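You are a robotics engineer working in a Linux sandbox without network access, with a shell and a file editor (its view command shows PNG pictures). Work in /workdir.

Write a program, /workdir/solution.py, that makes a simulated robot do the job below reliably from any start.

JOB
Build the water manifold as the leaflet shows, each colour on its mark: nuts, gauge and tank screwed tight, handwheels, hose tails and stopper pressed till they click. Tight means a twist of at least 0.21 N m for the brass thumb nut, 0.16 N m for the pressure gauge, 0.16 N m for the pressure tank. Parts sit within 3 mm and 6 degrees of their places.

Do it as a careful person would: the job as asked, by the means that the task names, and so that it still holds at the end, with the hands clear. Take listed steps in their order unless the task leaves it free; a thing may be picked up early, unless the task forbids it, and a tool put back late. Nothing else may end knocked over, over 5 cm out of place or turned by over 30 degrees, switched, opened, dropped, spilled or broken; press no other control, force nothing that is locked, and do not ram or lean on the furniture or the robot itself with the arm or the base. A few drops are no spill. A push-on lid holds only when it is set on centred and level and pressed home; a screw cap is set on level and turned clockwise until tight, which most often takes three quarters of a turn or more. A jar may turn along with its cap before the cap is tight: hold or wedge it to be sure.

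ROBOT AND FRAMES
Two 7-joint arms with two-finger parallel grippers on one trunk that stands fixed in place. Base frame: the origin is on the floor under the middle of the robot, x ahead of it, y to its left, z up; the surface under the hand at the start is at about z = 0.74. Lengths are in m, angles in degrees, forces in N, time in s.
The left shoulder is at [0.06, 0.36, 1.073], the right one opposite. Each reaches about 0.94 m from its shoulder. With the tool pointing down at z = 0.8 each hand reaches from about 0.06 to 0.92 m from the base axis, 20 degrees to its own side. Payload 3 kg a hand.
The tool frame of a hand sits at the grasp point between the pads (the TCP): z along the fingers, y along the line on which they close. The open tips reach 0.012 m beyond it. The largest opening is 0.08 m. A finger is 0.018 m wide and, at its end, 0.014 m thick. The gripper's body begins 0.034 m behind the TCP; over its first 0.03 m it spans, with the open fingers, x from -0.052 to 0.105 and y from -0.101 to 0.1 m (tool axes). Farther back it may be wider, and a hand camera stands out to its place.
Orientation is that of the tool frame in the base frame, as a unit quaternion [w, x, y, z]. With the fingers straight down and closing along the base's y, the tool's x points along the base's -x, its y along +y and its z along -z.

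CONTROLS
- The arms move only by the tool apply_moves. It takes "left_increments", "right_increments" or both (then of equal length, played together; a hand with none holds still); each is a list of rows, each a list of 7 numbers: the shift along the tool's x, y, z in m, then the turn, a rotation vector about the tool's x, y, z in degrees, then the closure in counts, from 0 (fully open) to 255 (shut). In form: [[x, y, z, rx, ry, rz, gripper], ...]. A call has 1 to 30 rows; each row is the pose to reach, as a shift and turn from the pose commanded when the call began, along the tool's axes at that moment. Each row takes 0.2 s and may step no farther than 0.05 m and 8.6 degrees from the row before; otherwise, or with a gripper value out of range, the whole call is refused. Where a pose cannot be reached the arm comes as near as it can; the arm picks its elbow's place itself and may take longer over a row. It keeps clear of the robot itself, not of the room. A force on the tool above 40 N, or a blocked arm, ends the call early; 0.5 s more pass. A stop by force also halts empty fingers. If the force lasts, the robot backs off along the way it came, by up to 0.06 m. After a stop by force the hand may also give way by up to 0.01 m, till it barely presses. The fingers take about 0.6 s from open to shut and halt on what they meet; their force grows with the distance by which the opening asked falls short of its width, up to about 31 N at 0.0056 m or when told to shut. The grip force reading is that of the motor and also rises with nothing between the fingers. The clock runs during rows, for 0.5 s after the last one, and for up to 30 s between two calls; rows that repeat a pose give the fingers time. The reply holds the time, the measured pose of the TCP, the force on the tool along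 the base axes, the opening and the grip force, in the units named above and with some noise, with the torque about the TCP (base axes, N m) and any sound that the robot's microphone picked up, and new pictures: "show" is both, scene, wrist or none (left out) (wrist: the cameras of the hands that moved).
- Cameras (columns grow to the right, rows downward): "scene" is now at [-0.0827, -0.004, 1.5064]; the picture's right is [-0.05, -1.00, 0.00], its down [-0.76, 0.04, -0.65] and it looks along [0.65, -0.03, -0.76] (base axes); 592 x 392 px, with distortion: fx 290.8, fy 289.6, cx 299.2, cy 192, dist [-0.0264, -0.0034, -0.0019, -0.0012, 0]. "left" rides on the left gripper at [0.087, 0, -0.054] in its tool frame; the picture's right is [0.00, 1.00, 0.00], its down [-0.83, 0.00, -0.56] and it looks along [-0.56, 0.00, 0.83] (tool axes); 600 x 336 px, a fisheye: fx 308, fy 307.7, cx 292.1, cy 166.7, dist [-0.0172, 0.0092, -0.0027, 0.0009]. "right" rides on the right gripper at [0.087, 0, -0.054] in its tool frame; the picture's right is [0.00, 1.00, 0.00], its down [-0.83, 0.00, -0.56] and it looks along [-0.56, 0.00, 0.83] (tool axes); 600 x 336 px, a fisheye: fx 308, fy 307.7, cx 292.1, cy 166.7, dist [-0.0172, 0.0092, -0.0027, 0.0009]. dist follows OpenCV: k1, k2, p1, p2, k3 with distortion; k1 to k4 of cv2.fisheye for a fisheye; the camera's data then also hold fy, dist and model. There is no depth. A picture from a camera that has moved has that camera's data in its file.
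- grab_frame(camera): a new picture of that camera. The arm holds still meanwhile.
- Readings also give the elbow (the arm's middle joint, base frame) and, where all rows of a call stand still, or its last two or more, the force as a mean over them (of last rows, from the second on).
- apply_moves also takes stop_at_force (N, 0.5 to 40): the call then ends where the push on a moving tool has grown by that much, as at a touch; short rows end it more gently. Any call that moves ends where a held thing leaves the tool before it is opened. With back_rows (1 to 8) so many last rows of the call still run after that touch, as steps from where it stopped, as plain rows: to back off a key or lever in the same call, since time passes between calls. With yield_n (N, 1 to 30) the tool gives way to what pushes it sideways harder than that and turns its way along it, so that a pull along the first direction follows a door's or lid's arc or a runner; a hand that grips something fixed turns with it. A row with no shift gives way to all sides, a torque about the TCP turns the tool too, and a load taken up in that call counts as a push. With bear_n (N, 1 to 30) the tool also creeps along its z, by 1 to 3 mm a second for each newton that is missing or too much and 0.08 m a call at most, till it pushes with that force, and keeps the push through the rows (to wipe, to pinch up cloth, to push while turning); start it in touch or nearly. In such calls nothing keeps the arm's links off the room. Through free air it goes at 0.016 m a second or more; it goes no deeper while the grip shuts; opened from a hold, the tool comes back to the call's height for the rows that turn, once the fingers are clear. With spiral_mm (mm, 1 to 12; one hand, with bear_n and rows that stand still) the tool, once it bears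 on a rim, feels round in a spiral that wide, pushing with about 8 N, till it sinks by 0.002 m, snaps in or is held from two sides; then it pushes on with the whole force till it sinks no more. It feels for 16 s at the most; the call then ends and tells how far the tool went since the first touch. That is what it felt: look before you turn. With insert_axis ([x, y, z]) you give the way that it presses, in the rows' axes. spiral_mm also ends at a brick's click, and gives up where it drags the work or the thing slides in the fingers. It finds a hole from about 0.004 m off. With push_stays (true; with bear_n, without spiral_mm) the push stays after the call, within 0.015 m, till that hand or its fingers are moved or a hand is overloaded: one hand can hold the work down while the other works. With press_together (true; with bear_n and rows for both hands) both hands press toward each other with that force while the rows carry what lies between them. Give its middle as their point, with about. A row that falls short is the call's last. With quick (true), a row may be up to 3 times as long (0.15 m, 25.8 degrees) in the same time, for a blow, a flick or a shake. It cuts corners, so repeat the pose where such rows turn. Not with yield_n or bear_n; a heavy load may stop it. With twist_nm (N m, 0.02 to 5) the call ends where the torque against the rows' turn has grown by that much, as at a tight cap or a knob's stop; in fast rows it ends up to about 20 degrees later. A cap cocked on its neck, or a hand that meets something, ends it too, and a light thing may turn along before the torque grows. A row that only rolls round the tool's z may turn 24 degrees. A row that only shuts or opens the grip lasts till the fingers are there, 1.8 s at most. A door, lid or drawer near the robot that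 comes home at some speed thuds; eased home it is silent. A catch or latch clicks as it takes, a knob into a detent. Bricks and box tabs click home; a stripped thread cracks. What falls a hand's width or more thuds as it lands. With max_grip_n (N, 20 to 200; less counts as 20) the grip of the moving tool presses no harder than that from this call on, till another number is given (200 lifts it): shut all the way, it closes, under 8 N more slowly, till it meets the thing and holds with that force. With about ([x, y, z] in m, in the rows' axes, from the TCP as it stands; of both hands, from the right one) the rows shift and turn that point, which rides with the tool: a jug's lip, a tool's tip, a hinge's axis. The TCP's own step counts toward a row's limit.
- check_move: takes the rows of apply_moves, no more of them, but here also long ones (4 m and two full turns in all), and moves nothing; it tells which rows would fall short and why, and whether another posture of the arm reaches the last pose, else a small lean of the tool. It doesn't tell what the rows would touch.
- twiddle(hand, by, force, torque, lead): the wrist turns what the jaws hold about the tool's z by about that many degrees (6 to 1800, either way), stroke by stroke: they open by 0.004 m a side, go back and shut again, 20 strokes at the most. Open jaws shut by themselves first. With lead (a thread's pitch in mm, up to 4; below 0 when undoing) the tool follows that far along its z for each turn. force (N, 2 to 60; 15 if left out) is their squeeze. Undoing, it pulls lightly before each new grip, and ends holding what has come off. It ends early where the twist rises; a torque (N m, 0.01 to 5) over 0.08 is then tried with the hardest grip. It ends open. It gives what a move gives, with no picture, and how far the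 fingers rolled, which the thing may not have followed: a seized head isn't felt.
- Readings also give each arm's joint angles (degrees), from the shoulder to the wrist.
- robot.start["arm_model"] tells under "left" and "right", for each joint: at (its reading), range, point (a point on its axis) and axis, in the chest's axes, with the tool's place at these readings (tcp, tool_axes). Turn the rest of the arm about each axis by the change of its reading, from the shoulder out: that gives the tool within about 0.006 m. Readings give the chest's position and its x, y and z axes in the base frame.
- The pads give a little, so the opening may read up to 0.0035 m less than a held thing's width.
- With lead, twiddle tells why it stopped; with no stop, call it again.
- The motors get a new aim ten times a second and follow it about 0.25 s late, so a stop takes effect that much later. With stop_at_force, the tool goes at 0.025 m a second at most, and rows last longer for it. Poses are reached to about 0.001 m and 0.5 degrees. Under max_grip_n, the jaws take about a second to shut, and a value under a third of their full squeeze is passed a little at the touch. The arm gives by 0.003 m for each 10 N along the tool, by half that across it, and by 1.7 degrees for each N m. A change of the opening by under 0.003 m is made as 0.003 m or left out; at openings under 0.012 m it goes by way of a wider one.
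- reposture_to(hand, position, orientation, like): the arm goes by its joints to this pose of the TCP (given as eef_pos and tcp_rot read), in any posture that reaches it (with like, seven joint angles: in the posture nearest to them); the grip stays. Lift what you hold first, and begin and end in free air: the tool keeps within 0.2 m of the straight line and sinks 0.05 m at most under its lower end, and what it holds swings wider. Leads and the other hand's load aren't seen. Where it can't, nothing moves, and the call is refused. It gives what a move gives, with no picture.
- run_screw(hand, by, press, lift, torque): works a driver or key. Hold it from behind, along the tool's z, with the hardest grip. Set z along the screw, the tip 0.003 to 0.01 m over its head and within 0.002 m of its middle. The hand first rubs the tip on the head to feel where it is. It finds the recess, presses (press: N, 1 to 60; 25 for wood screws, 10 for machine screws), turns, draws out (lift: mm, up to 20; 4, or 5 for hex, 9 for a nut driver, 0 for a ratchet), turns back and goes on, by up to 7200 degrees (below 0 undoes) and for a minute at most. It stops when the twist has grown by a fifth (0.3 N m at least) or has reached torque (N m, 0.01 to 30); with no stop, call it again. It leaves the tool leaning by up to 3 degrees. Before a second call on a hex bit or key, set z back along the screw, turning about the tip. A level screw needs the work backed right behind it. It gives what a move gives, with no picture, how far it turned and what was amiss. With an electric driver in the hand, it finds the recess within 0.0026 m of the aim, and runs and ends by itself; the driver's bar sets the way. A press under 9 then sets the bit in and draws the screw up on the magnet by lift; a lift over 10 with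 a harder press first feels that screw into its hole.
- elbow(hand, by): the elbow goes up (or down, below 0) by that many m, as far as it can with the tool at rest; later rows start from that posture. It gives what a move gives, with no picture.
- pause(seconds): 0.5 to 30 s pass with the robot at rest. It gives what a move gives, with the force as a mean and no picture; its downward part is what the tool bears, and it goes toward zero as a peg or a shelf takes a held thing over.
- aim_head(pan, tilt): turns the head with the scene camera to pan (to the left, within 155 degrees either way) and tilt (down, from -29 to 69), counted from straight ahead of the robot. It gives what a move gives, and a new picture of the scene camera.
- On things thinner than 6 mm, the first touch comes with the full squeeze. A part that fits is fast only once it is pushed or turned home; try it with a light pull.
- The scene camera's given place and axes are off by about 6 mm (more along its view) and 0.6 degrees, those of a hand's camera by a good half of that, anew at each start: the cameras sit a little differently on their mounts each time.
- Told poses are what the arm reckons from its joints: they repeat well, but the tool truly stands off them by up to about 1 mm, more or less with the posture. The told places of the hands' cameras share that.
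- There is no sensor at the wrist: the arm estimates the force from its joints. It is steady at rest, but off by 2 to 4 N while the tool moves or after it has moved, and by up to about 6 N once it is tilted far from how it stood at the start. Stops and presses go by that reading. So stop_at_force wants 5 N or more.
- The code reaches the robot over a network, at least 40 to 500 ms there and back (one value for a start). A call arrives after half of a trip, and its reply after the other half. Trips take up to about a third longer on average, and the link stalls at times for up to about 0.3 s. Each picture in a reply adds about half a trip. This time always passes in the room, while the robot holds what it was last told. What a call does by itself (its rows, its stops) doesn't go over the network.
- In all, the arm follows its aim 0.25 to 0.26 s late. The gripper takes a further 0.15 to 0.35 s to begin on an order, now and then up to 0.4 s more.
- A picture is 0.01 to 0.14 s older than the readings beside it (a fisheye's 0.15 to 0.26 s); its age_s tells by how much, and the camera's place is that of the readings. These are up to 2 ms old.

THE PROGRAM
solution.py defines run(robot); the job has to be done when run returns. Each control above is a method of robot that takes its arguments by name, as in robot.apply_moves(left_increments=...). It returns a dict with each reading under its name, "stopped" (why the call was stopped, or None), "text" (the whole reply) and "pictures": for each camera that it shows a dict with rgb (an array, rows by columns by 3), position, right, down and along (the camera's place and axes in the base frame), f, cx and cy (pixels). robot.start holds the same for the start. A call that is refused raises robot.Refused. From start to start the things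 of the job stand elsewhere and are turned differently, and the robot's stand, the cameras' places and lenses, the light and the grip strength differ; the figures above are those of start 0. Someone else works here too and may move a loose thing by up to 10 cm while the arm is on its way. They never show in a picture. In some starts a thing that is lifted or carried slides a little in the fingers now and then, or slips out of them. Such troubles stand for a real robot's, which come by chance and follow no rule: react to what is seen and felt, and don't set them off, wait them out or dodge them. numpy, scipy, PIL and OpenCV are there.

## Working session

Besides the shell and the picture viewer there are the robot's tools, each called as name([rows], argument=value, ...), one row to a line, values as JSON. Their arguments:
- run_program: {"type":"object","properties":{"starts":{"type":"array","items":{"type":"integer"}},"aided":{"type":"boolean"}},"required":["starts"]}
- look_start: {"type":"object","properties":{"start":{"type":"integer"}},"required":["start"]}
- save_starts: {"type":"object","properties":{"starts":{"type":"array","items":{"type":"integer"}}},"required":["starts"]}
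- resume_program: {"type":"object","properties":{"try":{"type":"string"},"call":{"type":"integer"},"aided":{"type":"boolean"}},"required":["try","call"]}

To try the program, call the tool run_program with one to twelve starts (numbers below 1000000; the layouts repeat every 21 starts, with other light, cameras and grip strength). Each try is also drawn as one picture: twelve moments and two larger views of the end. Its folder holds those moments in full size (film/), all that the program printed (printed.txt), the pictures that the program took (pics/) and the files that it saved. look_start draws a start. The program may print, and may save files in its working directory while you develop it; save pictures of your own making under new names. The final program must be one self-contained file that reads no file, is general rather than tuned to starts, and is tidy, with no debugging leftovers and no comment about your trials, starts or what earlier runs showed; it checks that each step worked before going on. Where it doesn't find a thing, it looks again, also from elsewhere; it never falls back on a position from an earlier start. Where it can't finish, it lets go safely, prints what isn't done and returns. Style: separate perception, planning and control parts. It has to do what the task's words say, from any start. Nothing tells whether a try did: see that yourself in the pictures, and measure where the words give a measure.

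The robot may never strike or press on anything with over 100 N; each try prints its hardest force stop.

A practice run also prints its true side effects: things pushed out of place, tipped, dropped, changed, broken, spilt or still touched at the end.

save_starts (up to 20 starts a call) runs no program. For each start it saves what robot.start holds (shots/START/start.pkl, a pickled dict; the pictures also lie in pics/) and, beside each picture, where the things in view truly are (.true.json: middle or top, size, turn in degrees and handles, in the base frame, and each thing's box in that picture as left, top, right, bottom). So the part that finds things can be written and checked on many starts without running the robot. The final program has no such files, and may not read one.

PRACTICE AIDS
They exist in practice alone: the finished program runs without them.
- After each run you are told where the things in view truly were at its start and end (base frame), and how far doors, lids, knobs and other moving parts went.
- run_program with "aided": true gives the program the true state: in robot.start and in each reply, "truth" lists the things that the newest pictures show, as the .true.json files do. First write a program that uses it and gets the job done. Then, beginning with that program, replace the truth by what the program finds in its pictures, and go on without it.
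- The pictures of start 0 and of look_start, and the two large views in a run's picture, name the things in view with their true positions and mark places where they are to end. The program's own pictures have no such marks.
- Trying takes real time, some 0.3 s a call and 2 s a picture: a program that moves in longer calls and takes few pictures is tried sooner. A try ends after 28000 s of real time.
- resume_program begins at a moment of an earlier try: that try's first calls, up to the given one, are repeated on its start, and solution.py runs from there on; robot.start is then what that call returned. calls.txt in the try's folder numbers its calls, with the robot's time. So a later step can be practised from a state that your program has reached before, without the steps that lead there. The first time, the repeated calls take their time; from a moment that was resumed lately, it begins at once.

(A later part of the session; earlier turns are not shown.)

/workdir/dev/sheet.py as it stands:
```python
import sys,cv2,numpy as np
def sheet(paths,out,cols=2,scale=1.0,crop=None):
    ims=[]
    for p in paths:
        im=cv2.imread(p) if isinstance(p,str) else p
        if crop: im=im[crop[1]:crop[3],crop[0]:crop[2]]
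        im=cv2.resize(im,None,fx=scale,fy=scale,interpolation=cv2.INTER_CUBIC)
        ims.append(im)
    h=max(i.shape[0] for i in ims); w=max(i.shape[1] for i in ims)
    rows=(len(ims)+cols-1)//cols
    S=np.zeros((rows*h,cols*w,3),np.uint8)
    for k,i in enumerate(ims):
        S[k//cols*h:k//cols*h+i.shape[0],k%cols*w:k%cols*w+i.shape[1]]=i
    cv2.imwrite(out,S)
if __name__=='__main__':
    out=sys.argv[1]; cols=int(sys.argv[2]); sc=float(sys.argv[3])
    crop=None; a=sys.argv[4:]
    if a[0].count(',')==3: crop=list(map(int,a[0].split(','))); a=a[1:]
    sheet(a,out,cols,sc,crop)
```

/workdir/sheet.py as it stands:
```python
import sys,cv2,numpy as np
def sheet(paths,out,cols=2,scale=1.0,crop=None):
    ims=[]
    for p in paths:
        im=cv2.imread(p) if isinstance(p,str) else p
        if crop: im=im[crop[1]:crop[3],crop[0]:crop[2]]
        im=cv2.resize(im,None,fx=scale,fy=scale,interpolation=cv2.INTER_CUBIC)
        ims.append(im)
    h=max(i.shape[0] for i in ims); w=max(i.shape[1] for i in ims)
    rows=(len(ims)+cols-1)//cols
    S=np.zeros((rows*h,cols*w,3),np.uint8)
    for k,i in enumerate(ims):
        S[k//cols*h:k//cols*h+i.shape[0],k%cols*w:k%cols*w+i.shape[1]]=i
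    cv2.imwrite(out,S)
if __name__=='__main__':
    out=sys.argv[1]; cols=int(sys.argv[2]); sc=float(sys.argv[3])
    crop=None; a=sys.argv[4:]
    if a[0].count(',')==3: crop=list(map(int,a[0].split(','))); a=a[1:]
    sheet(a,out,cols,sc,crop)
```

```bash
cd /workdir && ls && ls dev dev/src runs && wc -l dev/src/* && cat dev/src/00_head.py dev/src/10_geometry.py
```

```text
dev
pics
runs
sheet.py
shots
solution.py
start0
v
dev:
ba.py
ba2.py
base.py
c1.py
cal0.pkl
cal1.pkl
cal10.pkl
cal13.pkl
cal15.pkl
cal16.pkl
cal3.pkl
cal4.pkl
cal5.pkl
cal6.pkl
cal7.pkl
cal7_10.pkl
cal7_13.pkl
cal7_15.pkl
cal9.pkl
e1.py
e2.py
lib.py
m1.py
m2.py
m3.py
mk.sh
o1.py
sheet.py
src
t_col.py
t_ik.py
x1.py
x2.py
x3.py
x4.py
x5.py

dev/src:
00_head.py
10_geometry.py
20_shapes.py
30_views.py

runs:
002_start1
003_start0
004_start0
005_start0
005_start13
005_start2
006_start0
006_start1
006_start10
006_start13
006_start15
006_start16
006_start3
006_start4
006_start5
006_start6
006_start7
006_start9
007_start10
007_start13
007_start15
008_start0
009_start0
010_start0
010_start6
011_start0
011_start6
   18 dev/src/00_head.py
  146 dev/src/10_geometry.py
  198 dev/src/20_shapes.py
  299 dev/src/30_views.py
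  661 total
"""Builds the water manifold with two arms and their wrist cameras.

The file has five parts: geometry, the shapes of the kit, perception, planning and control.
Lengths are in metres and angles in degrees unless a name says otherwise.
"""
import itertools
from dataclasses import dataclass, field, replace
from functools import cached_property

import cv2
import numpy as np
from scipy.ndimage import map_coordinates
from scipy.optimize import least_squares
from scipy.spatial.transform import Rotation
from scipy.special import expit

MM = 0.001
SIDES = ("left", "right")


# ======================================================================================
# Geometry
# ======================================================================================

AHEAD, LEFT, UP = np.eye(3)


def norm(vectors):
    return np.linalg.norm(vectors, axis=-1)


def unit(vectors):
    vectors = np.asarray(vectors, float)
    return vectors / (norm(vectors)[..., None] + 1e-12)


def wrap(degrees):
    return (degrees + 180) % 360 - 180


def angle_between(a, b):
    return np.degrees(np.arccos(np.clip(np.dot(unit(a), unit(b)), -1, 1)))


def heading(vector):
    return np.degrees(np.arctan2(vector[..., 1], vector[..., 0]))


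def spun(rotation_vector):
    return Rotation.from_rotvec(rotation_vector).as_matrix()


def turn(axis, degrees):
    return spun(unit(axis) * np.radians(degrees))


def swing(a, b):
    """The shortest rotation that takes direction a to direction b."""
    axis = np.cross(a, b)
    if norm(axis) < 1e-9:
        axis = np.cross(a, LEFT if abs(a[1]) < 0.9 else AHEAD)
    return turn(axis, angle_between(a, b))


def axes_from(z, y):
    """Axes with the given z, and a y as near to the given one as can be."""
    z = unit(z)
    x = unit(np.cross(y, z))
    return np.column_stack([x, np.cross(z, x), z])


def tool_axes(spin=0.0, pointing=-UP):
    """Axes of a tool that points down, is spun about the vertical and then swung to `pointing`."""
    return swing(-UP, pointing) @ turn(UP, spin) @ np.diag([-1.0, 1, -1])


def spin_of(axes):
    return heading(-swing(axes[:, 2], -UP) @ axes[:, 0])


class Pose:
    """A position p and axes R (as columns)."""

    def __init__(self, p=(0, 0, 0), R=np.eye(3)):
        self.p, self.R = np.array(p, float), np.array(R, float)
        self.x, self.y, self.z = self.R.T

    def __matmul__(self, other):
        return Pose(self.p + self.R @ other.p, self.R @ other.R)

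    def inverse(self):
        return Pose(-self.p @ self.R, self.R.T)

    def apply(self, points):
        return np.asarray(points) @ self.R.T + self.p

    def local(self, points):
        return (np.asarray(points) - self.p) @ self.R

    def shifted(self, vector):
        return Pose(self.p + vector, self.R)

    def turned(self, rotation, about=None):
        about = self.p if about is None else about
        return Pose(about + rotation @ (self.p - about), rotation @ self.R)


def flat_pose(position, yaw):
    return Pose(position, turn(UP, yaw))


class Chain:
    """Kinematics of one arm, from the model that the robot gives."""

    LIMIT_MARGINS = np.radians([5, 5, 5, 23, 12, 6, 18])

    def __init__(self, model, chest):
        self.rest = np.radians(model["at"])
        self.limits = np.radians(model["range"])
        self.points = chest.apply(model["point"])
        self.axes = unit(np.array(model["axis"]) @ chest.R.T)
        self.tool = chest @ Pose(model["tcp"], np.transpose(model["tool_axes"]))
        self.shoulder = self.points[0]

    def forward(self, joints):
        """Tool position, tool axes, joint axes and joint points for rows of joint angles (rad)."""
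        R, t = np.tile(np.eye(3), (len(joints), 1, 1)), np.zeros((len(joints), 3))
        axes, points = [], []
        for axis, point, change in zip(self.axes, self.points, (joints - self.rest).T):
            axes.append(R @ axis)
            points.append(R @ point + t)
            Q = spun(axes[-1] * change[:, None])
            R, t = Q @ R, np.einsum("nij,nj->ni", Q, t - points[-1]) + points[-1]
        return R @ self.tool.p + t, R @ self.tool.R, np.stack(axes, 1), np.stack(points, 1)

    def solve(self, poses):
        """Elbow-up joint angles for each pose, and whether they lie safely within the limits."""
        goal_p, goal_R = np.array([pose.p for pose in poses]), np.array([pose.R for pose in poses])
        joints, free = np.tile(self.rest, (len(poses), 1)), [0, 1, 3, 4, 5]
        joints[:, 2] = 0
        joints[:, 0] = self.axes[0, 2] * np.radians(heading(goal_p - 0.2 * goal_R[..., 2] - self.shoulder))
        for _ in range(14):
            p, R, axes, points = self.forward(joints)
            miss = np.hstack([goal_p - p, 0.2 * (goal_R[..., 2] - R[..., 2])])
            J = np.concatenate([np.cross(axes, p[:, None] - points), 0.2 * np.cross(axes, R[:, None, :, 2])], 2)[:, free]
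            step = np.linalg.solve(J @ J.transpose(0, 2, 1) + 2e-4 * np.eye(5), J @ miss[..., None])[..., 0]
            joints[:, free] += step / np.maximum(1, 2 * np.abs(step).max(1, keepdims=True))
        roll = np.arctan2((np.cross(R[..., 0], goal_R[..., 0]) * axes[:, 6]).sum(1), (R[..., 0] * goal_R[..., 0]).sum(1))
        middle = self.limits[6].mean()
        joints[:, 6] = middle + np.radians(wrap(np.degrees(joints[:, 6] + roll - middle)))
        inside = (joints > self.limits[:, 0] + self.LIMIT_MARGINS) & (joints < self.limits[:, 1] - self.LIMIT_MARGINS)
        return joints, inside.all(1) & (norm(miss) < 3 * MM)

    def spin_change(self, start, goal):
        """The tool's spin between two postures, the way round that the wrist's range allows."""
        _, R, axes, _ = self.forward(np.array([start, goal]))
        senses = np.array([axes[0, 0, 2], -axes[0, 6] @ R[0, :, 2]])
        rough = np.degrees(senses @ (goal - start)[[0, 6]])
        return rough + wrap(spin_of(R[1]) - spin_of(R[0]) - rough)

    def deflection(self, joints, offsets):
        """How far small offsets of the joints carry the tool from its told pose."""
        _, _, axes, points = self.forward(joints[None])
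        return Pose(offsets @ np.cross(points[0], axes[0]), spun(offsets @ axes[0]))
```

```bash
cd /workdir && cat dev/src/20_shapes.py
```

```text
# ======================================================================================
# Shapes of the kit, the bench and the hand (tables in mm)
# ======================================================================================

RED, BLUE, BRASS, BLACK, PALE, GREY, WOOD, BENCH, HOLE = range(9)


@dataclass
class Solid:
    """A convex piece of one colour: the points that span it, and points all over its surface."""
    colour: int
    corners: np.ndarray
    skin: np.ndarray

    @cached_property
    def bounds(self):
        return self.corners.min(0), self.corners.max(0)


def circle(radius, height, count):
    angles = np.arange(count) * 2 * np.pi / count
    return np.column_stack([radius * np.cos(angles), radius * np.sin(angles), np.full(count, height)])


def lathe(colour, *profile, at=(0, 0)):
    """A turned piece from (height, radius) pairs."""
    edge = np.array([(profile[0][0], 0), *profile, (profile[-1][0], 0)], float)
    stations = np.vstack([np.linspace(a, b, int(norm(b - a) / 4) + 1, endpoint=False) for a, b in zip(edge, edge[1:])])
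    skin = np.vstack([circle(radius, height, int(1.6 * radius) + 1) for height, radius in stations])
    corners = np.vstack([circle(radius, height, 32) for height, radius in profile])
    return Solid(colour, (corners + [*at, 0]) * MM, (skin + [*at, 0]) * MM)


def cuboid(colour, *spans, spacing=5):
    grid = np.array(list(itertools.product(*(np.linspace(a, b, int((b - a) / spacing) + 2) for a, b in spans))))
    outside = ((grid == grid.min(0)) | (grid == grid.max(0))).any(1)
    return Solid(colour, np.array(list(itertools.product(*spans))) * MM, grid[outside] * MM)


@dataclass(eq=False)
class Kind:
    """One sort of part. Its z runs along its axis, from the foot that goes on or into the block."""
    name: str
    solids: list
    count: int = 1
    tilts: tuple = (0,)        # the ways in which it can lie, most usual first
    top_grips: tuple = ()      # (height of the TCP, width) for a hand that comes along the axis
    side_grips: tuple = ()     # (height, width) for a hand that comes from the side
    touch: float = 0.0         # height of its foot over the block where it can first meet something
    entered: float = 0.0       # height of its foot once it is on or in, before it is pressed or screwed
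    seated: float = 0.0        # height of its foot in the end
    clicks: bool = False
    turns: float = 0.0
    torque: float = 0.0

    @cached_property
    def skin(self):
        return np.vstack([solid.skin for solid in self.solids])

    @cached_property
    def length(self):
        return self.skin[:, 2].max()

    @cached_property
    def middle(self):
        return (self.skin.min(0) + self.skin.max(0)) / 2

    @cached_property
    def radius(self):
        return norm(self.skin - self.middle).max()

    @cached_property
    def colours(self):
        return sorted({solid.colour for solid in self.solids})

    @cached_property
    def installed(self):
        """What shows of it above the block."""
        solids = [solid for solid in self.solids if solid.bounds[1][2] > 1 * MM - self.seated]
        return replace(self, solids=solids)


@dataclass(eq=False)
class Body:
    kind: Kind
    pose: Pose

    @property
    def centre(self):
        return self.pose.apply(self.kind.middle)

    @property
    def tilt(self):
        return angle_between(self.pose.z, UP)

    @cached_property
    def skin(self):
        return self.pose.apply(self.kind.skin)


def cartridge(name, colour):
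    return Kind(f"{name} cartridge", [
        lathe(BRASS, (0, 9.5), (2, 11.3), (24, 11.3)), lathe(colour, (24, 15), (32, 15)),
        lathe(BRASS, (32, 6), (52, 6)), lathe(BRASS, (52, 4), (61, 4))],
        count=2, tilts=(0, 81), top_grips=((45, 12),), side_grips=((12, 22.6), (9, 22.6)),
        entered=-24 * MM, seated=-24 * MM)


def hose_tail(name, colour, count):
    return Kind(f"{name} hose tail", [
        lathe(colour, (0, 4.5), (2, 6), (24, 6)), lathe(colour, (24, 10.5), (38, 10.5)),
        lathe(colour, (38, 4.8), (62, 4.8)),
        *(lathe(colour, (foot, 6), (foot + 7, 5)) for foot in (41, 48, 55))],
        count=count, tilts=(90, 0, 180), top_grips=((51, 11.5), (55, 11.5)), side_grips=((12, 12), (24, 21), (6, 12)),
        entered=-22.7 * MM, seated=-24 * MM, clicks=True)


def handwheel(name, colour):
    return Kind(f"{name} handwheel", [
        lathe(colour, (0, 15), (2, 16.3), (12, 16.3), (14.5, 14)), lathe(PALE, (14.5, 7), (15, 7))],
        count=2, tilts=(0, 40, 90, 140, 180), top_grips=((14, 33), (17, 33)), side_grips=((7.5, 33),),
        touch=37 * MM, entered=29.3 * MM, seated=28 * MM, clicks=True)


THREAD = lathe(BRASS, (0, 4.5), (1, 5.5), (10, 5.5))
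CARTRIDGES = {RED: cartridge("red", RED), BLUE: cartridge("blue", BLUE)}
HANDWHEELS = {RED: handwheel("red", RED), BLUE: handwheel("blue", BLUE)}
STOPPER = Kind("blanking stopper", [lathe(BLACK, (0, 4.5), (2, 6), (24, 6)), lathe(BLACK, (24, 10.5), (38, 10.5))],
               tilts=(79, 0, 180), top_grips=((38, 21), (41, 21)), side_grips=((11, 12), (6, 12), (18, 21)),
               entered=-22.7 * MM, seated=-24 * MM, clicks=True)
TAILS = {RED: hose_tail("red", RED, 1), BLUE: hose_tail("blue", BLUE, 2), BLACK: STOPPER}
NUT = Kind("thumb nut", [lathe(BRASS, (0, 7), (4, 7)), lathe(BRASS, (4, 14.3), (16, 14.3))],
           count=2, tilts=(0, 40, 90, 140, 180), top_grips=((15, 29), (18, 29)), side_grips=((10, 29),),
           touch=30 * MM, entered=19.3 * MM, seated=13 * MM, turns=6.0, torque=0.21)
GAUGE = Kind("pressure gauge", [THREAD, lathe(BRASS, (10, 8.5), (28, 8.5)), lathe(BLACK, (28, 21), (49.5, 21)),
                                lathe(PALE, (49.5, 19.5), (50, 19.5))],
             tilts=(0, 65, 90, 180), top_grips=((42, 42), (47, 42)), side_grips=((16, 17), (13, 17)),
             entered=-2.5 * MM, seated=-8 * MM, turns=3.5, torque=0.16)
TANK = Kind("pressure tank", [
    THREAD, lathe(BRASS, (10, 9), (31, 9)),
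    lathe(BRASS, (31, 14), (34, 21), (42, 25), (93, 25), (101, 21), (104, 14)), lathe(BLACK, (104, 3.8), (112, 3.8))],
    tilts=(85, 0), top_grips=((85, 50), (88, 50)), side_grips=((54, 50), (50, 50), (60, 50)),
    entered=-2.5 * MM, seated=-8 * MM, turns=3.5, torque=0.16)
ROUND_PARTS = [*CARTRIDGES.values(), *TAILS.values(), *HANDWHEELS.values(), NUT, GAUGE, TANK]

PORT_XS, END_X, VALVE_ROW, TAIL_ROW = (-78, -26, 26, 78), 134, -30, 30
VALVE_MARKS, TAIL_MARKS = (BLUE, BLUE, RED, RED), (BLUE, BLUE, RED, BLACK)
PLATE = Kind("keeper plate", [cuboid(GREY, (-149, 149), (-16, 16), (0, 5)),
                              *(lathe(HOLE, (5, 8), (5.1, 8), at=(x, 0)) for x in PORT_XS),
                              *(lathe(HOLE, (5, 4), (5.1, 4), at=(x, 0)) for x in (-END_X, END_X))],
             touch=37 * MM, entered=8 * MM, seated=8 * MM)


def mark(colour, radius, x, y):
    return lathe(colour, (0, radius), (0.1, radius), at=(x, y))


# The block's origin lies on its top, amid the coloured marks.
MARKS = Kind("marks", [*(mark(colour, 17.5, x, VALVE_ROW) for x, colour in zip(PORT_XS, VALVE_MARKS)),
                       *(mark(colour, 13, x, TAIL_ROW) for x, colour in zip(PORT_XS, TAIL_MARKS)),
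                       *(mark(BRASS, 10.4, x, TAIL_ROW) for x in (-END_X, END_X))])
BLOCK = Kind("block", [
    cuboid(BLACK, (-173, 173), (-72, 68), (-50, -38)), cuboid(PALE, (-158, 158), (-60, 56), (-38, 0)),
    cuboid(BLUE, (-184, -158), (-7, 7), (-27, -13)), cuboid(RED, (158, 184), (-7, 7), (-27, -13)), *MARKS.solids,
    *(lathe(BRASS, (0, 7), (8, 7), at=(x, VALVE_ROW)) for x in (-END_X, END_X)),
    *(lathe(GREY, (8, 3), (30, 3), at=(x, VALVE_ROW)) for x in (-END_X, END_X))])
BLOCK_HEIGHT, BOARD_HEIGHT, BENCH_HEIGHT = 50 * MM, 9 * MM, 0.74

# The board's origin lies amid its top; it carries ring holders and two cradles for the plate.
BOARD = Kind("board", [cuboid(WOOD, (-420, 420), (-165, 165), (-0.1, 0), spacing=1000)])
HOLDERS = Kind("holders", [
    *(lathe(WOOD, (0, radius), (height, radius), at=(side * x, y)) for side in (-1, 1) for x, y, radius, height in (
        (250, -125, 12, 12), (325, -125, 12, 12), (250, 20, 17.5, 8), (325, 20, 17.5, 8), (270, 115, 18, 12))),
    *(cuboid(WOOD, (x - 5, x + 5), (-137, -93), (0, 10)) for x in (-104, 104))])

# The leaflet's origin lies amid its lower edge, with y up the sheet.
LEAFLET = Kind("leaflet", [cuboid(GREY, (-210, 210), (0, 300), (-1, 0), spacing=9)])
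LEAFLET_SLOPE = 55


def hand_boxes(gap):
    """The hand as boxes in the tool frame: the fingers, then palm, housing, camera, stalk and wrist."""
    h = gap / 2 / MM
    finger = [((-9, 9), (h, h + 14), (-34, 12)), ((-10, 10), (h, h + 19), (-34, -6)), ((-11, 11), (h, h + 26), (-34, -16))]
    mirrored = [(x, (-y[1], -y[0]), z) for x, y, z in finger]
    body = [((-18, 18), (-101, 101), (-60, -34)), ((-23, 23), (-102, 102), (-100, -60)), ((-27, 27), (-70, 70), (-100, -40)),
            ((-53, -25), (-20, 20), (-82, -38)), ((70, 118), (-20, 20), (-85, -41)), ((25, 75), (-12, 12), (-100, -60)),
            ((-60, 60), (-60, 60), (-290, -100))]
    return np.array(finger + mirrored + body) * MM


FINGER_BOXES = 6


def box_corners(boxes):
    return np.array([list(itertools.product(*box)) for box in boxes])
```

```bash
cd /workdir && cat dev/src/30_views.py dev/lib.py
```

```text
# ======================================================================================
# Perception: pictures, colours and the fitting of shapes
# ======================================================================================

def sample(image, pixels):
    """The image at (column, row) positions, given in an array of rows and columns; zero outside it."""
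    return cv2.remap(image, pixels.astype(np.float32), None, cv2.INTER_LINEAR)


def fill(canvas, pixels, value):
    hull = cv2.convexHull(np.clip(pixels * 16, -1e6, 1e6).astype(np.int32))
    cv2.fillConvexPoly(canvas, hull, value, shift=4)


def chroma(rgb):
    """Redness and yellowness, which hardly change with light and shade."""
    return -np.diff(np.log(rgb + 4.0), axis=-1)


@dataclass
class Palette:
    """How one camera shows white, and how strong its colours are."""
    white: np.ndarray = field(default_factory=lambda: np.array([200.0, 190, 175]))
    strength: float = 1.0

    def odds(self, rgb):
        """For each colour, from -1 (surely not) to 1 (surely)."""
        smooth = cv2.GaussianBlur(rgb.astype(np.float32), (0, 0), 0.7)
        redness, yellowness = np.moveaxis((chroma(smooth) - chroma(self.white)) / self.strength, -1, 0).astype(np.float32)
        light = smooth.sum(-1) / np.float32(self.white.sum())
        red = expit((redness - 0.55 - 0.25 * np.maximum(yellowness - 0.3, 0)) / 0.05)
        blue = expit((-0.2 - yellowness) / 0.04)
        brass = expit((yellowness - 0.86) / 0.06) * (1 - red)
        grey = expit((0.2 - yellowness) / 0.04) * expit((0.22 - redness) / 0.04) * (1 - blue)
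        dark = expit((0.45 - light) / 0.05)
        rest = np.clip(1 - red - blue - brass - grey, 0, 1)
        wood = expit((redness - 0.45 * yellowness + 0.0) / 0.025)
        chances = [red, blue, brass, grey * dark, grey * (1 - dark), grey, rest * wood, rest * (1 - wood), 1 - grey]
        return 2 * np.stack(chances, -1) - 1


class View:
    """A picture of a wrist camera, with the state of its arm."""

    def __init__(self, picture, side, joints, tool, gap):
        self.rgb, self.side, self.joints, self.told_tool, self.gap = picture["rgb"], side, joints, tool, gap
        self.focal, self.middle = np.array([picture["f"], picture["fy"]]), np.array([picture["cx"], picture["cy"]])
        self.distortion = np.r_[picture["dist"][::-1], 1]
        self.told = Pose(picture["position"], axes_from(picture["along"], picture["down"]))
        self.pose, self.tool, self.palette = self.told, tool, Palette()

    def calibrate(self, calibration):
        deflection = calibration.deflection(self.joints)
        self.pose, self.tool = deflection @ self.told @ calibration.mount, deflection @ self.told_tool
        if self.palette is not calibration.palette:
            self.palette = calibration.palette
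            self.__dict__.pop("odds", None)
        return self

    def project(self, points):
        local = self.pose.local(points)
        off_axis = norm(local[..., :2])[..., None] + 1e-12
        angle = np.minimum(np.arctan2(off_axis, local[..., 2:]), 1.6)
        return self.middle + self.focal * angle * np.polyval(self.distortion, angle ** 2) * local[..., :2] / off_axis

    @cached_property
    def open(self):
        """1 where the picture shows the scene, 0 at its rim and on the fingers."""
        rows, columns = np.indices(self.rgb.shape[:2])
        mask = (np.hypot(columns - self.middle[0], rows - self.middle[1]) < 1.02 * self.focal[0]).astype(np.uint8)
        for corners in box_corners(hand_boxes(self.gap)[:FINGER_BOXES]):
            fill(mask, self.project(self.tool.apply(corners)), 0)
        return cv2.erode(mask, np.ones((5, 5), np.uint8), borderValue=0).astype(np.float32)

    @cached_property
    def odds(self):
        return self.palette.odds(self.rgb) * self.open[..., None]

    def shows(self, points):
        return sample(self.open, self.project(np.reshape(points, (1, -1, 3))))[0] > 0.5

    def steepness(self, point):
        return angle_between(self.pose.p - point, UP)


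class Lens:
    """An ideal camera at `eye` that is aimed at `target`; its picture is in metres at the target."""

    def __init__(self, eye, target):
        self.eye, self.target, self.distance = eye, target, norm(target - eye)
        self.pose = Pose(eye, swing(UP, target - eye))

    def project(self, points):
        local = self.pose.local(points)
        return self.distance * local[..., :2] / np.maximum(local[..., 2:], 0.05 * self.distance)

    def back_to_front(self, body):
        eye = body.pose.local(self.eye)
        level = [abs(np.clip(eye[2], solid.bounds[0][2], solid.bounds[1][2]) - eye[2]) for solid in body.kind.solids]
        return [body.kind.solids[i] for i in np.argsort(level, kind="stable")[::-1]]

    def neighbours(self, bodies, radius):
        """The solids of other bodies near the target in the picture, and whether each may hide it."""
        for body in bodies:
            eye, target = body.pose.local(self.eye), body.pose.local(self.target)
            depth = self.pose.local(body.centre)[2]
            if depth > body.kind.radius and norm(self.project(body.centre)) > radius + 2 * body.kind.radius * self.distance / depth:
                continue
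            for solid in body.kind.solids:
                nearest = np.clip(target, *solid.bounds)
                in_front = np.dot(target - nearest, eye - nearest) < 0
                yield solid.colour, self.project(body.pose.apply(solid.corners)), in_front


def hull_of(flat):
    """Indices of the convex hull of flat points, and the outward normal of the edge after each."""
    ring = cv2.convexHull((flat / MM).astype(np.float32), returnPoints=False)[:, 0]
    edges = unit(flat[np.roll(ring, -1)] - flat[ring])
    return ring, edges[:, ::-1] * [1, -1]


def outside_by(flat, points):
    """How far each point lies outside the convex hull of the flat points (negative inside)."""
    ring, normals = hull_of(flat)
    return (points @ normals.T - (flat[ring] * normals).sum(1)).max(1)


def outline(body, eye, others=(), spacing=1.5 * MM):
    """Points on the body's visible colour borders, with their tangents and the colour within."""
    lens = Lens(eye, body.centre)
    spacing = max(spacing, body.kind.radius / 60)
    solids = lens.back_to_front(body)
    corners = [body.pose.apply(solid.corners) for solid in solids]
    flats = [lens.project(points) for points in corners]
    screens = [flat for _, flat, in_front in lens.neighbours(others, body.kind.radius) if in_front]
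    found = []
    for i, solid in enumerate(solids):
        ring, normals = hull_of(flats[i])
        start, step = corners[i][ring], corners[i][np.roll(ring, -1)] - corners[i][ring]
        lengths = norm(step) * norm(np.cross(unit(step), unit(start - eye))) + 1e-9
        along = np.arange(spacing / 2, lengths.sum(), spacing)
        edge = np.searchsorted(np.cumsum(lengths), along)
        points = start[edge] + step[edge] * (1 - (np.cumsum(lengths)[edge] - along) / lengths[edge])[:, None]
        flat, keep = lens.project(points), np.ones(len(points), bool)
        for behind, solid_behind in zip(flats[:i], solids):
            covered = outside_by(behind, flat + 0.5 * MM * normals[edge]) < 0
            keep[covered] = solid_behind.colour != solid.colour
        for screen in flats[i + 1:] + screens:
            keep &= outside_by(screen, flat) > 0.5 * MM
        found.append((points[keep], unit(step[edge])[keep], np.full(keep.sum(), solid.colour)))
    return [np.concatenate(column) for column in zip(*found)]


@dataclass
class Borders:
    """Points of a body's outline, and where a view shows each: `offsets` pixels out along `normals`."""
    view: View
    points: np.ndarray
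    normals: np.ndarray
    offsets: np.ndarray
    weights: np.ndarray


def find_borders(view, body, reach, others=()):
    """Looks up to `reach` pixels to each side of the outline: by colour, and over a short reach by sharpness."""
    points, tangents, colours = outline(body, view.pose.p, others)
    pixels = view.project(points)
    normals = unit(view.project(points + 0.1 * MM * tangents) - pixels)[:, ::-1] * [1, -1]
    span = 6
    steps = np.arange(-2 * reach - span, 2 * reach + span + 1) / 2
    lines = pixels[:, None] + steps[:, None] * normals[:, None]
    if not len(points):
        return Borders(view, points, normals, np.zeros(0), np.zeros(0))
    odds = sample(view.odds, lines)[np.arange(len(points)), :, colours]
    total = np.pad(np.cumsum(odds, 1), ((0, 0), (1, 0)))
    index = np.arange(span, len(steps) - span)
    contrast = (total[:, index] - total[:, index - span] - total[:, index + span + 1] + total[:, index + 1]) / (2 * span)
    merit = contrast * (1 - 0.3 * (steps[index] / reach) ** 2)
    if reach <= 2:
        shades = sample(view.rgb.astype(np.float32), lines)
        merit = norm(shades[:, index + 1] + shades[:, index + 2] - shades[:, index - 1] - shades[:, index - 2])
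        contrast = np.maximum(contrast, np.where((colours == BLACK)[:, None], merit / 400, 0))
    best = np.clip(merit.argmax(1), 1, len(index) - 2)
    before, peak, after = (merit[np.arange(len(points)), best + k] for k in (-1, 0, 1))
    offsets = steps[index][best] + 0.25 * np.clip((after - before) / np.maximum(2 * peak - before - after, 1e-6), -1, 1)
    weights = np.clip(2.5 * contrast[np.arange(len(points)), best] - 0.25, 0, 1) * (peak >= np.maximum(before, after))
    shown = sample(view.open, lines[:, [span - 2, len(steps) // 2, 1 - span]]).min(1) > 0.9
    return Borders(view, points[shown], normals[shown], offsets[shown], weights[shown])


@dataclass
class Fit:
    body: Body
    agreement: float   # the share of the outline that lies on a border in the pictures
    support: int       # the number of outline points that do


FREE = (0.05, 0.05, 0.05, 60, 60, 60)
FLAT = (0.05, 0.05, 1e-5, 0.01, 0.01, 30)


def fit_pose(body, views, reaches=(6, 4, 3, 2, 2), leeway=FREE, axes=np.eye(3), others=()):
    """Moves the body until its outline meets the views; `leeway` limits shifts and turns along `axes`."""
    stiffness = np.diag(1 / np.r_[leeway[:3], np.radians(leeway[3:])]) @ np.kron(np.eye(2), axes.T)
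    start, moved = body, np.zeros(6)
    for reach in reaches:
        borders = [find_borders(view, body, reach, others) for view in views]
        slopes = []
        for b in borders:
            pixels = b.view.project(b.points)
            push = np.stack([((b.view.project(b.points + 0.1 * MM * d) - pixels) * b.normals).sum(1) for d in np.eye(3)], 1) / (0.1 * MM)
            slopes.append(np.hstack([push, np.cross(b.points - body.centre, push)]))
        slopes, offsets, weights = np.vstack(slopes), *(np.concatenate(c) for c in zip(*((b.offsets, b.weights) for b in borders)))
        step = np.zeros(6)
        for _ in range(4):
            trust = weights / (1 + ((offsets - slopes @ step) / (0.4 * reach)) ** 2)
            step = np.linalg.solve(slopes.T @ (trust[:, None] * slopes) + stiffness.T @ stiffness,
                                   slopes.T @ (trust * offsets) - stiffness.T @ stiffness @ moved)
        moved += step
        body = Body(body.kind, start.pose.turned(spun(moved[3:]), start.centre).shifted(moved[:3]))
    good = (weights > 0.3) & (np.abs(offsets - slopes @ step) < 1.0)
    return Fit(body, good.mean() if len(good) else 0.0, int(good.sum()))


class Chip:
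    """An undistorted cut-out of a view round a point, without what other bodies hide or account for."""

    def __init__(self, view, centre, radius, others, cell=1.5 * MM):
        self.lens, self.cell, self.half = Lens(view.pose.p, centre), cell, int(radius / cell)
        span = np.arange(-self.half, self.half + 1) * cell
        grid = np.stack([*np.meshgrid(span, span), np.full((len(span),) * 2, self.lens.distance)], -1)
        self.odds = sample(view.odds, view.project(self.lens.pose.apply(grid)))
        for colour, flat, in_front in self.lens.neighbours(others, 1.5 * radius):
            mask = np.zeros(self.odds.shape[:2], np.uint8)
            fill(mask, self.half + flat / cell, 1)
            mask = cv2.dilate(mask, np.ones((3, 3), np.uint8)) > 0
            for channel in range(HOLE + 1) if in_front else (BLACK, PALE, GREY) if colour in (PALE, GREY) else (colour,):
                self.odds[mask, channel] = 0 if in_front else np.minimum(self.odds[mask, channel], 0)

    def project(self, points):
        return self.half + self.lens.project(points) / self.cell

    def paint(self, body):
        canvas = np.full(self.odds.shape[:2], 255, np.uint8)
        for solid in self.lens.back_to_front(body):
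            fill(canvas, self.project(body.pose.apply(solid.corners)), solid.colour)
        return canvas

    def evidence(self, body):
        """The colour odds summed over the body's picture, and the area of it that shows, in square mm."""
        canvas = self.paint(body)
        rows, columns = np.nonzero(canvas != 255)
        odds = self.odds[rows, columns]
        area = (self.cell / MM) ** 2
        return area * np.array([odds[np.arange(len(rows)), canvas[rows, columns]].sum(), np.count_nonzero(odds[:, HOLE])])

    def evidence_when_shifted(self, body, shifts):
        canvas = self.paint(body)
        left, top, width, height = cv2.boundingRect((canvas != 255).astype(np.uint8))
        cut = canvas[top:top + height, left:left + width]
        response = sum(cv2.matchTemplate(np.ascontiguousarray(self.odds[..., colour]), (cut == colour).astype(np.float32), cv2.TM_CCORR)
                       for colour in body.kind.colours)
        places = self.project(body.centre + shifts) - self.project(body.centre) + [left, top]
        return (self.cell / MM) ** 2 * sample(response, places[None])[0]


class FloorPlan:
    """The colour odds on a level plane, from the views that look most steeply on each spot."""

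    def __init__(self, views, height, middle, half_size, cell=3 * MM):
        self.cell = cell
        self.corner = np.r_[np.subtract(middle[:2], half_size), height]
        rows, columns = np.indices((2 * np.array(half_size)[::-1] / cell).astype(int))
        self.points = self.corner + np.stack([columns, rows, 0 * rows], -1) * cell
        total, weight = 0, 1e-9
        for view in views:
            pixels = view.project(self.points)
            steep = (unit(view.pose.p - self.points)[..., 2:] ** 10).astype(np.float32)
            total = total + steep * sample(view.odds, pixels)
            weight = weight + steep * sample(view.open, pixels)[..., None]
        self.odds = (total / weight).astype(np.float32)

    def match(self, patches, yaws):
        """Where a flat pattern of (colour, weight, corners) fits best: its pose, and its mean odds."""
        best = (-np.inf, None)
        for yaw in yaws:
            turned = [(corners @ turn(UP, yaw).T)[:, :2] / self.cell for _, _, corners in patches]
            low, high = np.floor(np.vstack(turned).min(0)), np.ceil(np.vstack(turned).max(0))
            templates = {colour: np.zeros((high - low + 1).astype(int)[::-1], np.float32) for colour, _, _ in patches}
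            for (colour, weight, _), flat in zip(patches, turned):
                fill(templates[colour], flat - low, weight)
            response = sum(cv2.matchTemplate(np.ascontiguousarray(self.odds[..., colour]), template, cv2.TM_CCORR)
                           for colour, template in templates.items())
            _, peak, _, place = cv2.minMaxLoc(response / sum(np.abs(t).sum() for t in templates.values()))
            if peak > best[0]:
                best = (peak, flat_pose(self.corner + np.r_[place - low, 0] * self.cell, yaw))
        return best[1], best[0]
import glob,pickle,time,sys,os
for f in sorted(glob.glob('/workdir/dev/src/*.py')): exec(compile(open(f).read(),f,'exec'))
sys.path.insert(0,'/workdir')
from sheet import sheet
STARTS=(0,1,3,4,5,6,7,9,10,13,15,16)
def told(r,s): return Pose(r[s+'_eef_pos'],Rotation.from_quat(r[s+'_tcp_rot'],scalar_first=True).as_matrix())
def mkview(r,s): return View(r['pictures'][s],s,np.radians(r[s+'_joint angles']),told(r,s),r[s+'_finger_gap'])
def dataset(st,run='006'):
    L=pickle.load(open(f'/workdir/runs/{run}_start{st}/log.pkl','rb'))
    return L,[mkview(r,s) for r in L[1:] for s in r.get('pictures',{})]
def draw(view,bodies,gain=1.0,scale=1,colour=(0,255,0)):
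    im=cv2.resize(np.clip(view.rgb[:,:,::-1]*float(gain),0,255).astype(np.uint8),None,fx=scale,fy=scale,interpolation=cv2.INTER_CUBIC)
    for b in bodies:
        if view.pose.local(b.centre)[2]<0.02: continue
        for u,v in (view.project(outline(b,view.pose.p,spacing=0.0015)[0])+0.5)*scale-0.5:
            if 0<=u<im.shape[1]-1 and 0<=v<im.shape[0]-1: im[int(round(v)),int(round(u))]=colour
    return im
COL=np.array([[0,0,255],[255,0,0],[0,255,255],[0,0,0],[255,255,255],[0,0,0],[80,130,190],[40,110,60],[0,0,0]],float)
def classes(odds):
    p=(odds+1)/2; p[...,GREY]=0; p[...,HOLE]=0
    return np.clip(p@COL*(np.abs(odds).sum(-1,keepdims=True)>0)+128*(np.abs(odds).sum(-1,keepdims=True)==0),0,255).astype(np.uint8)
```

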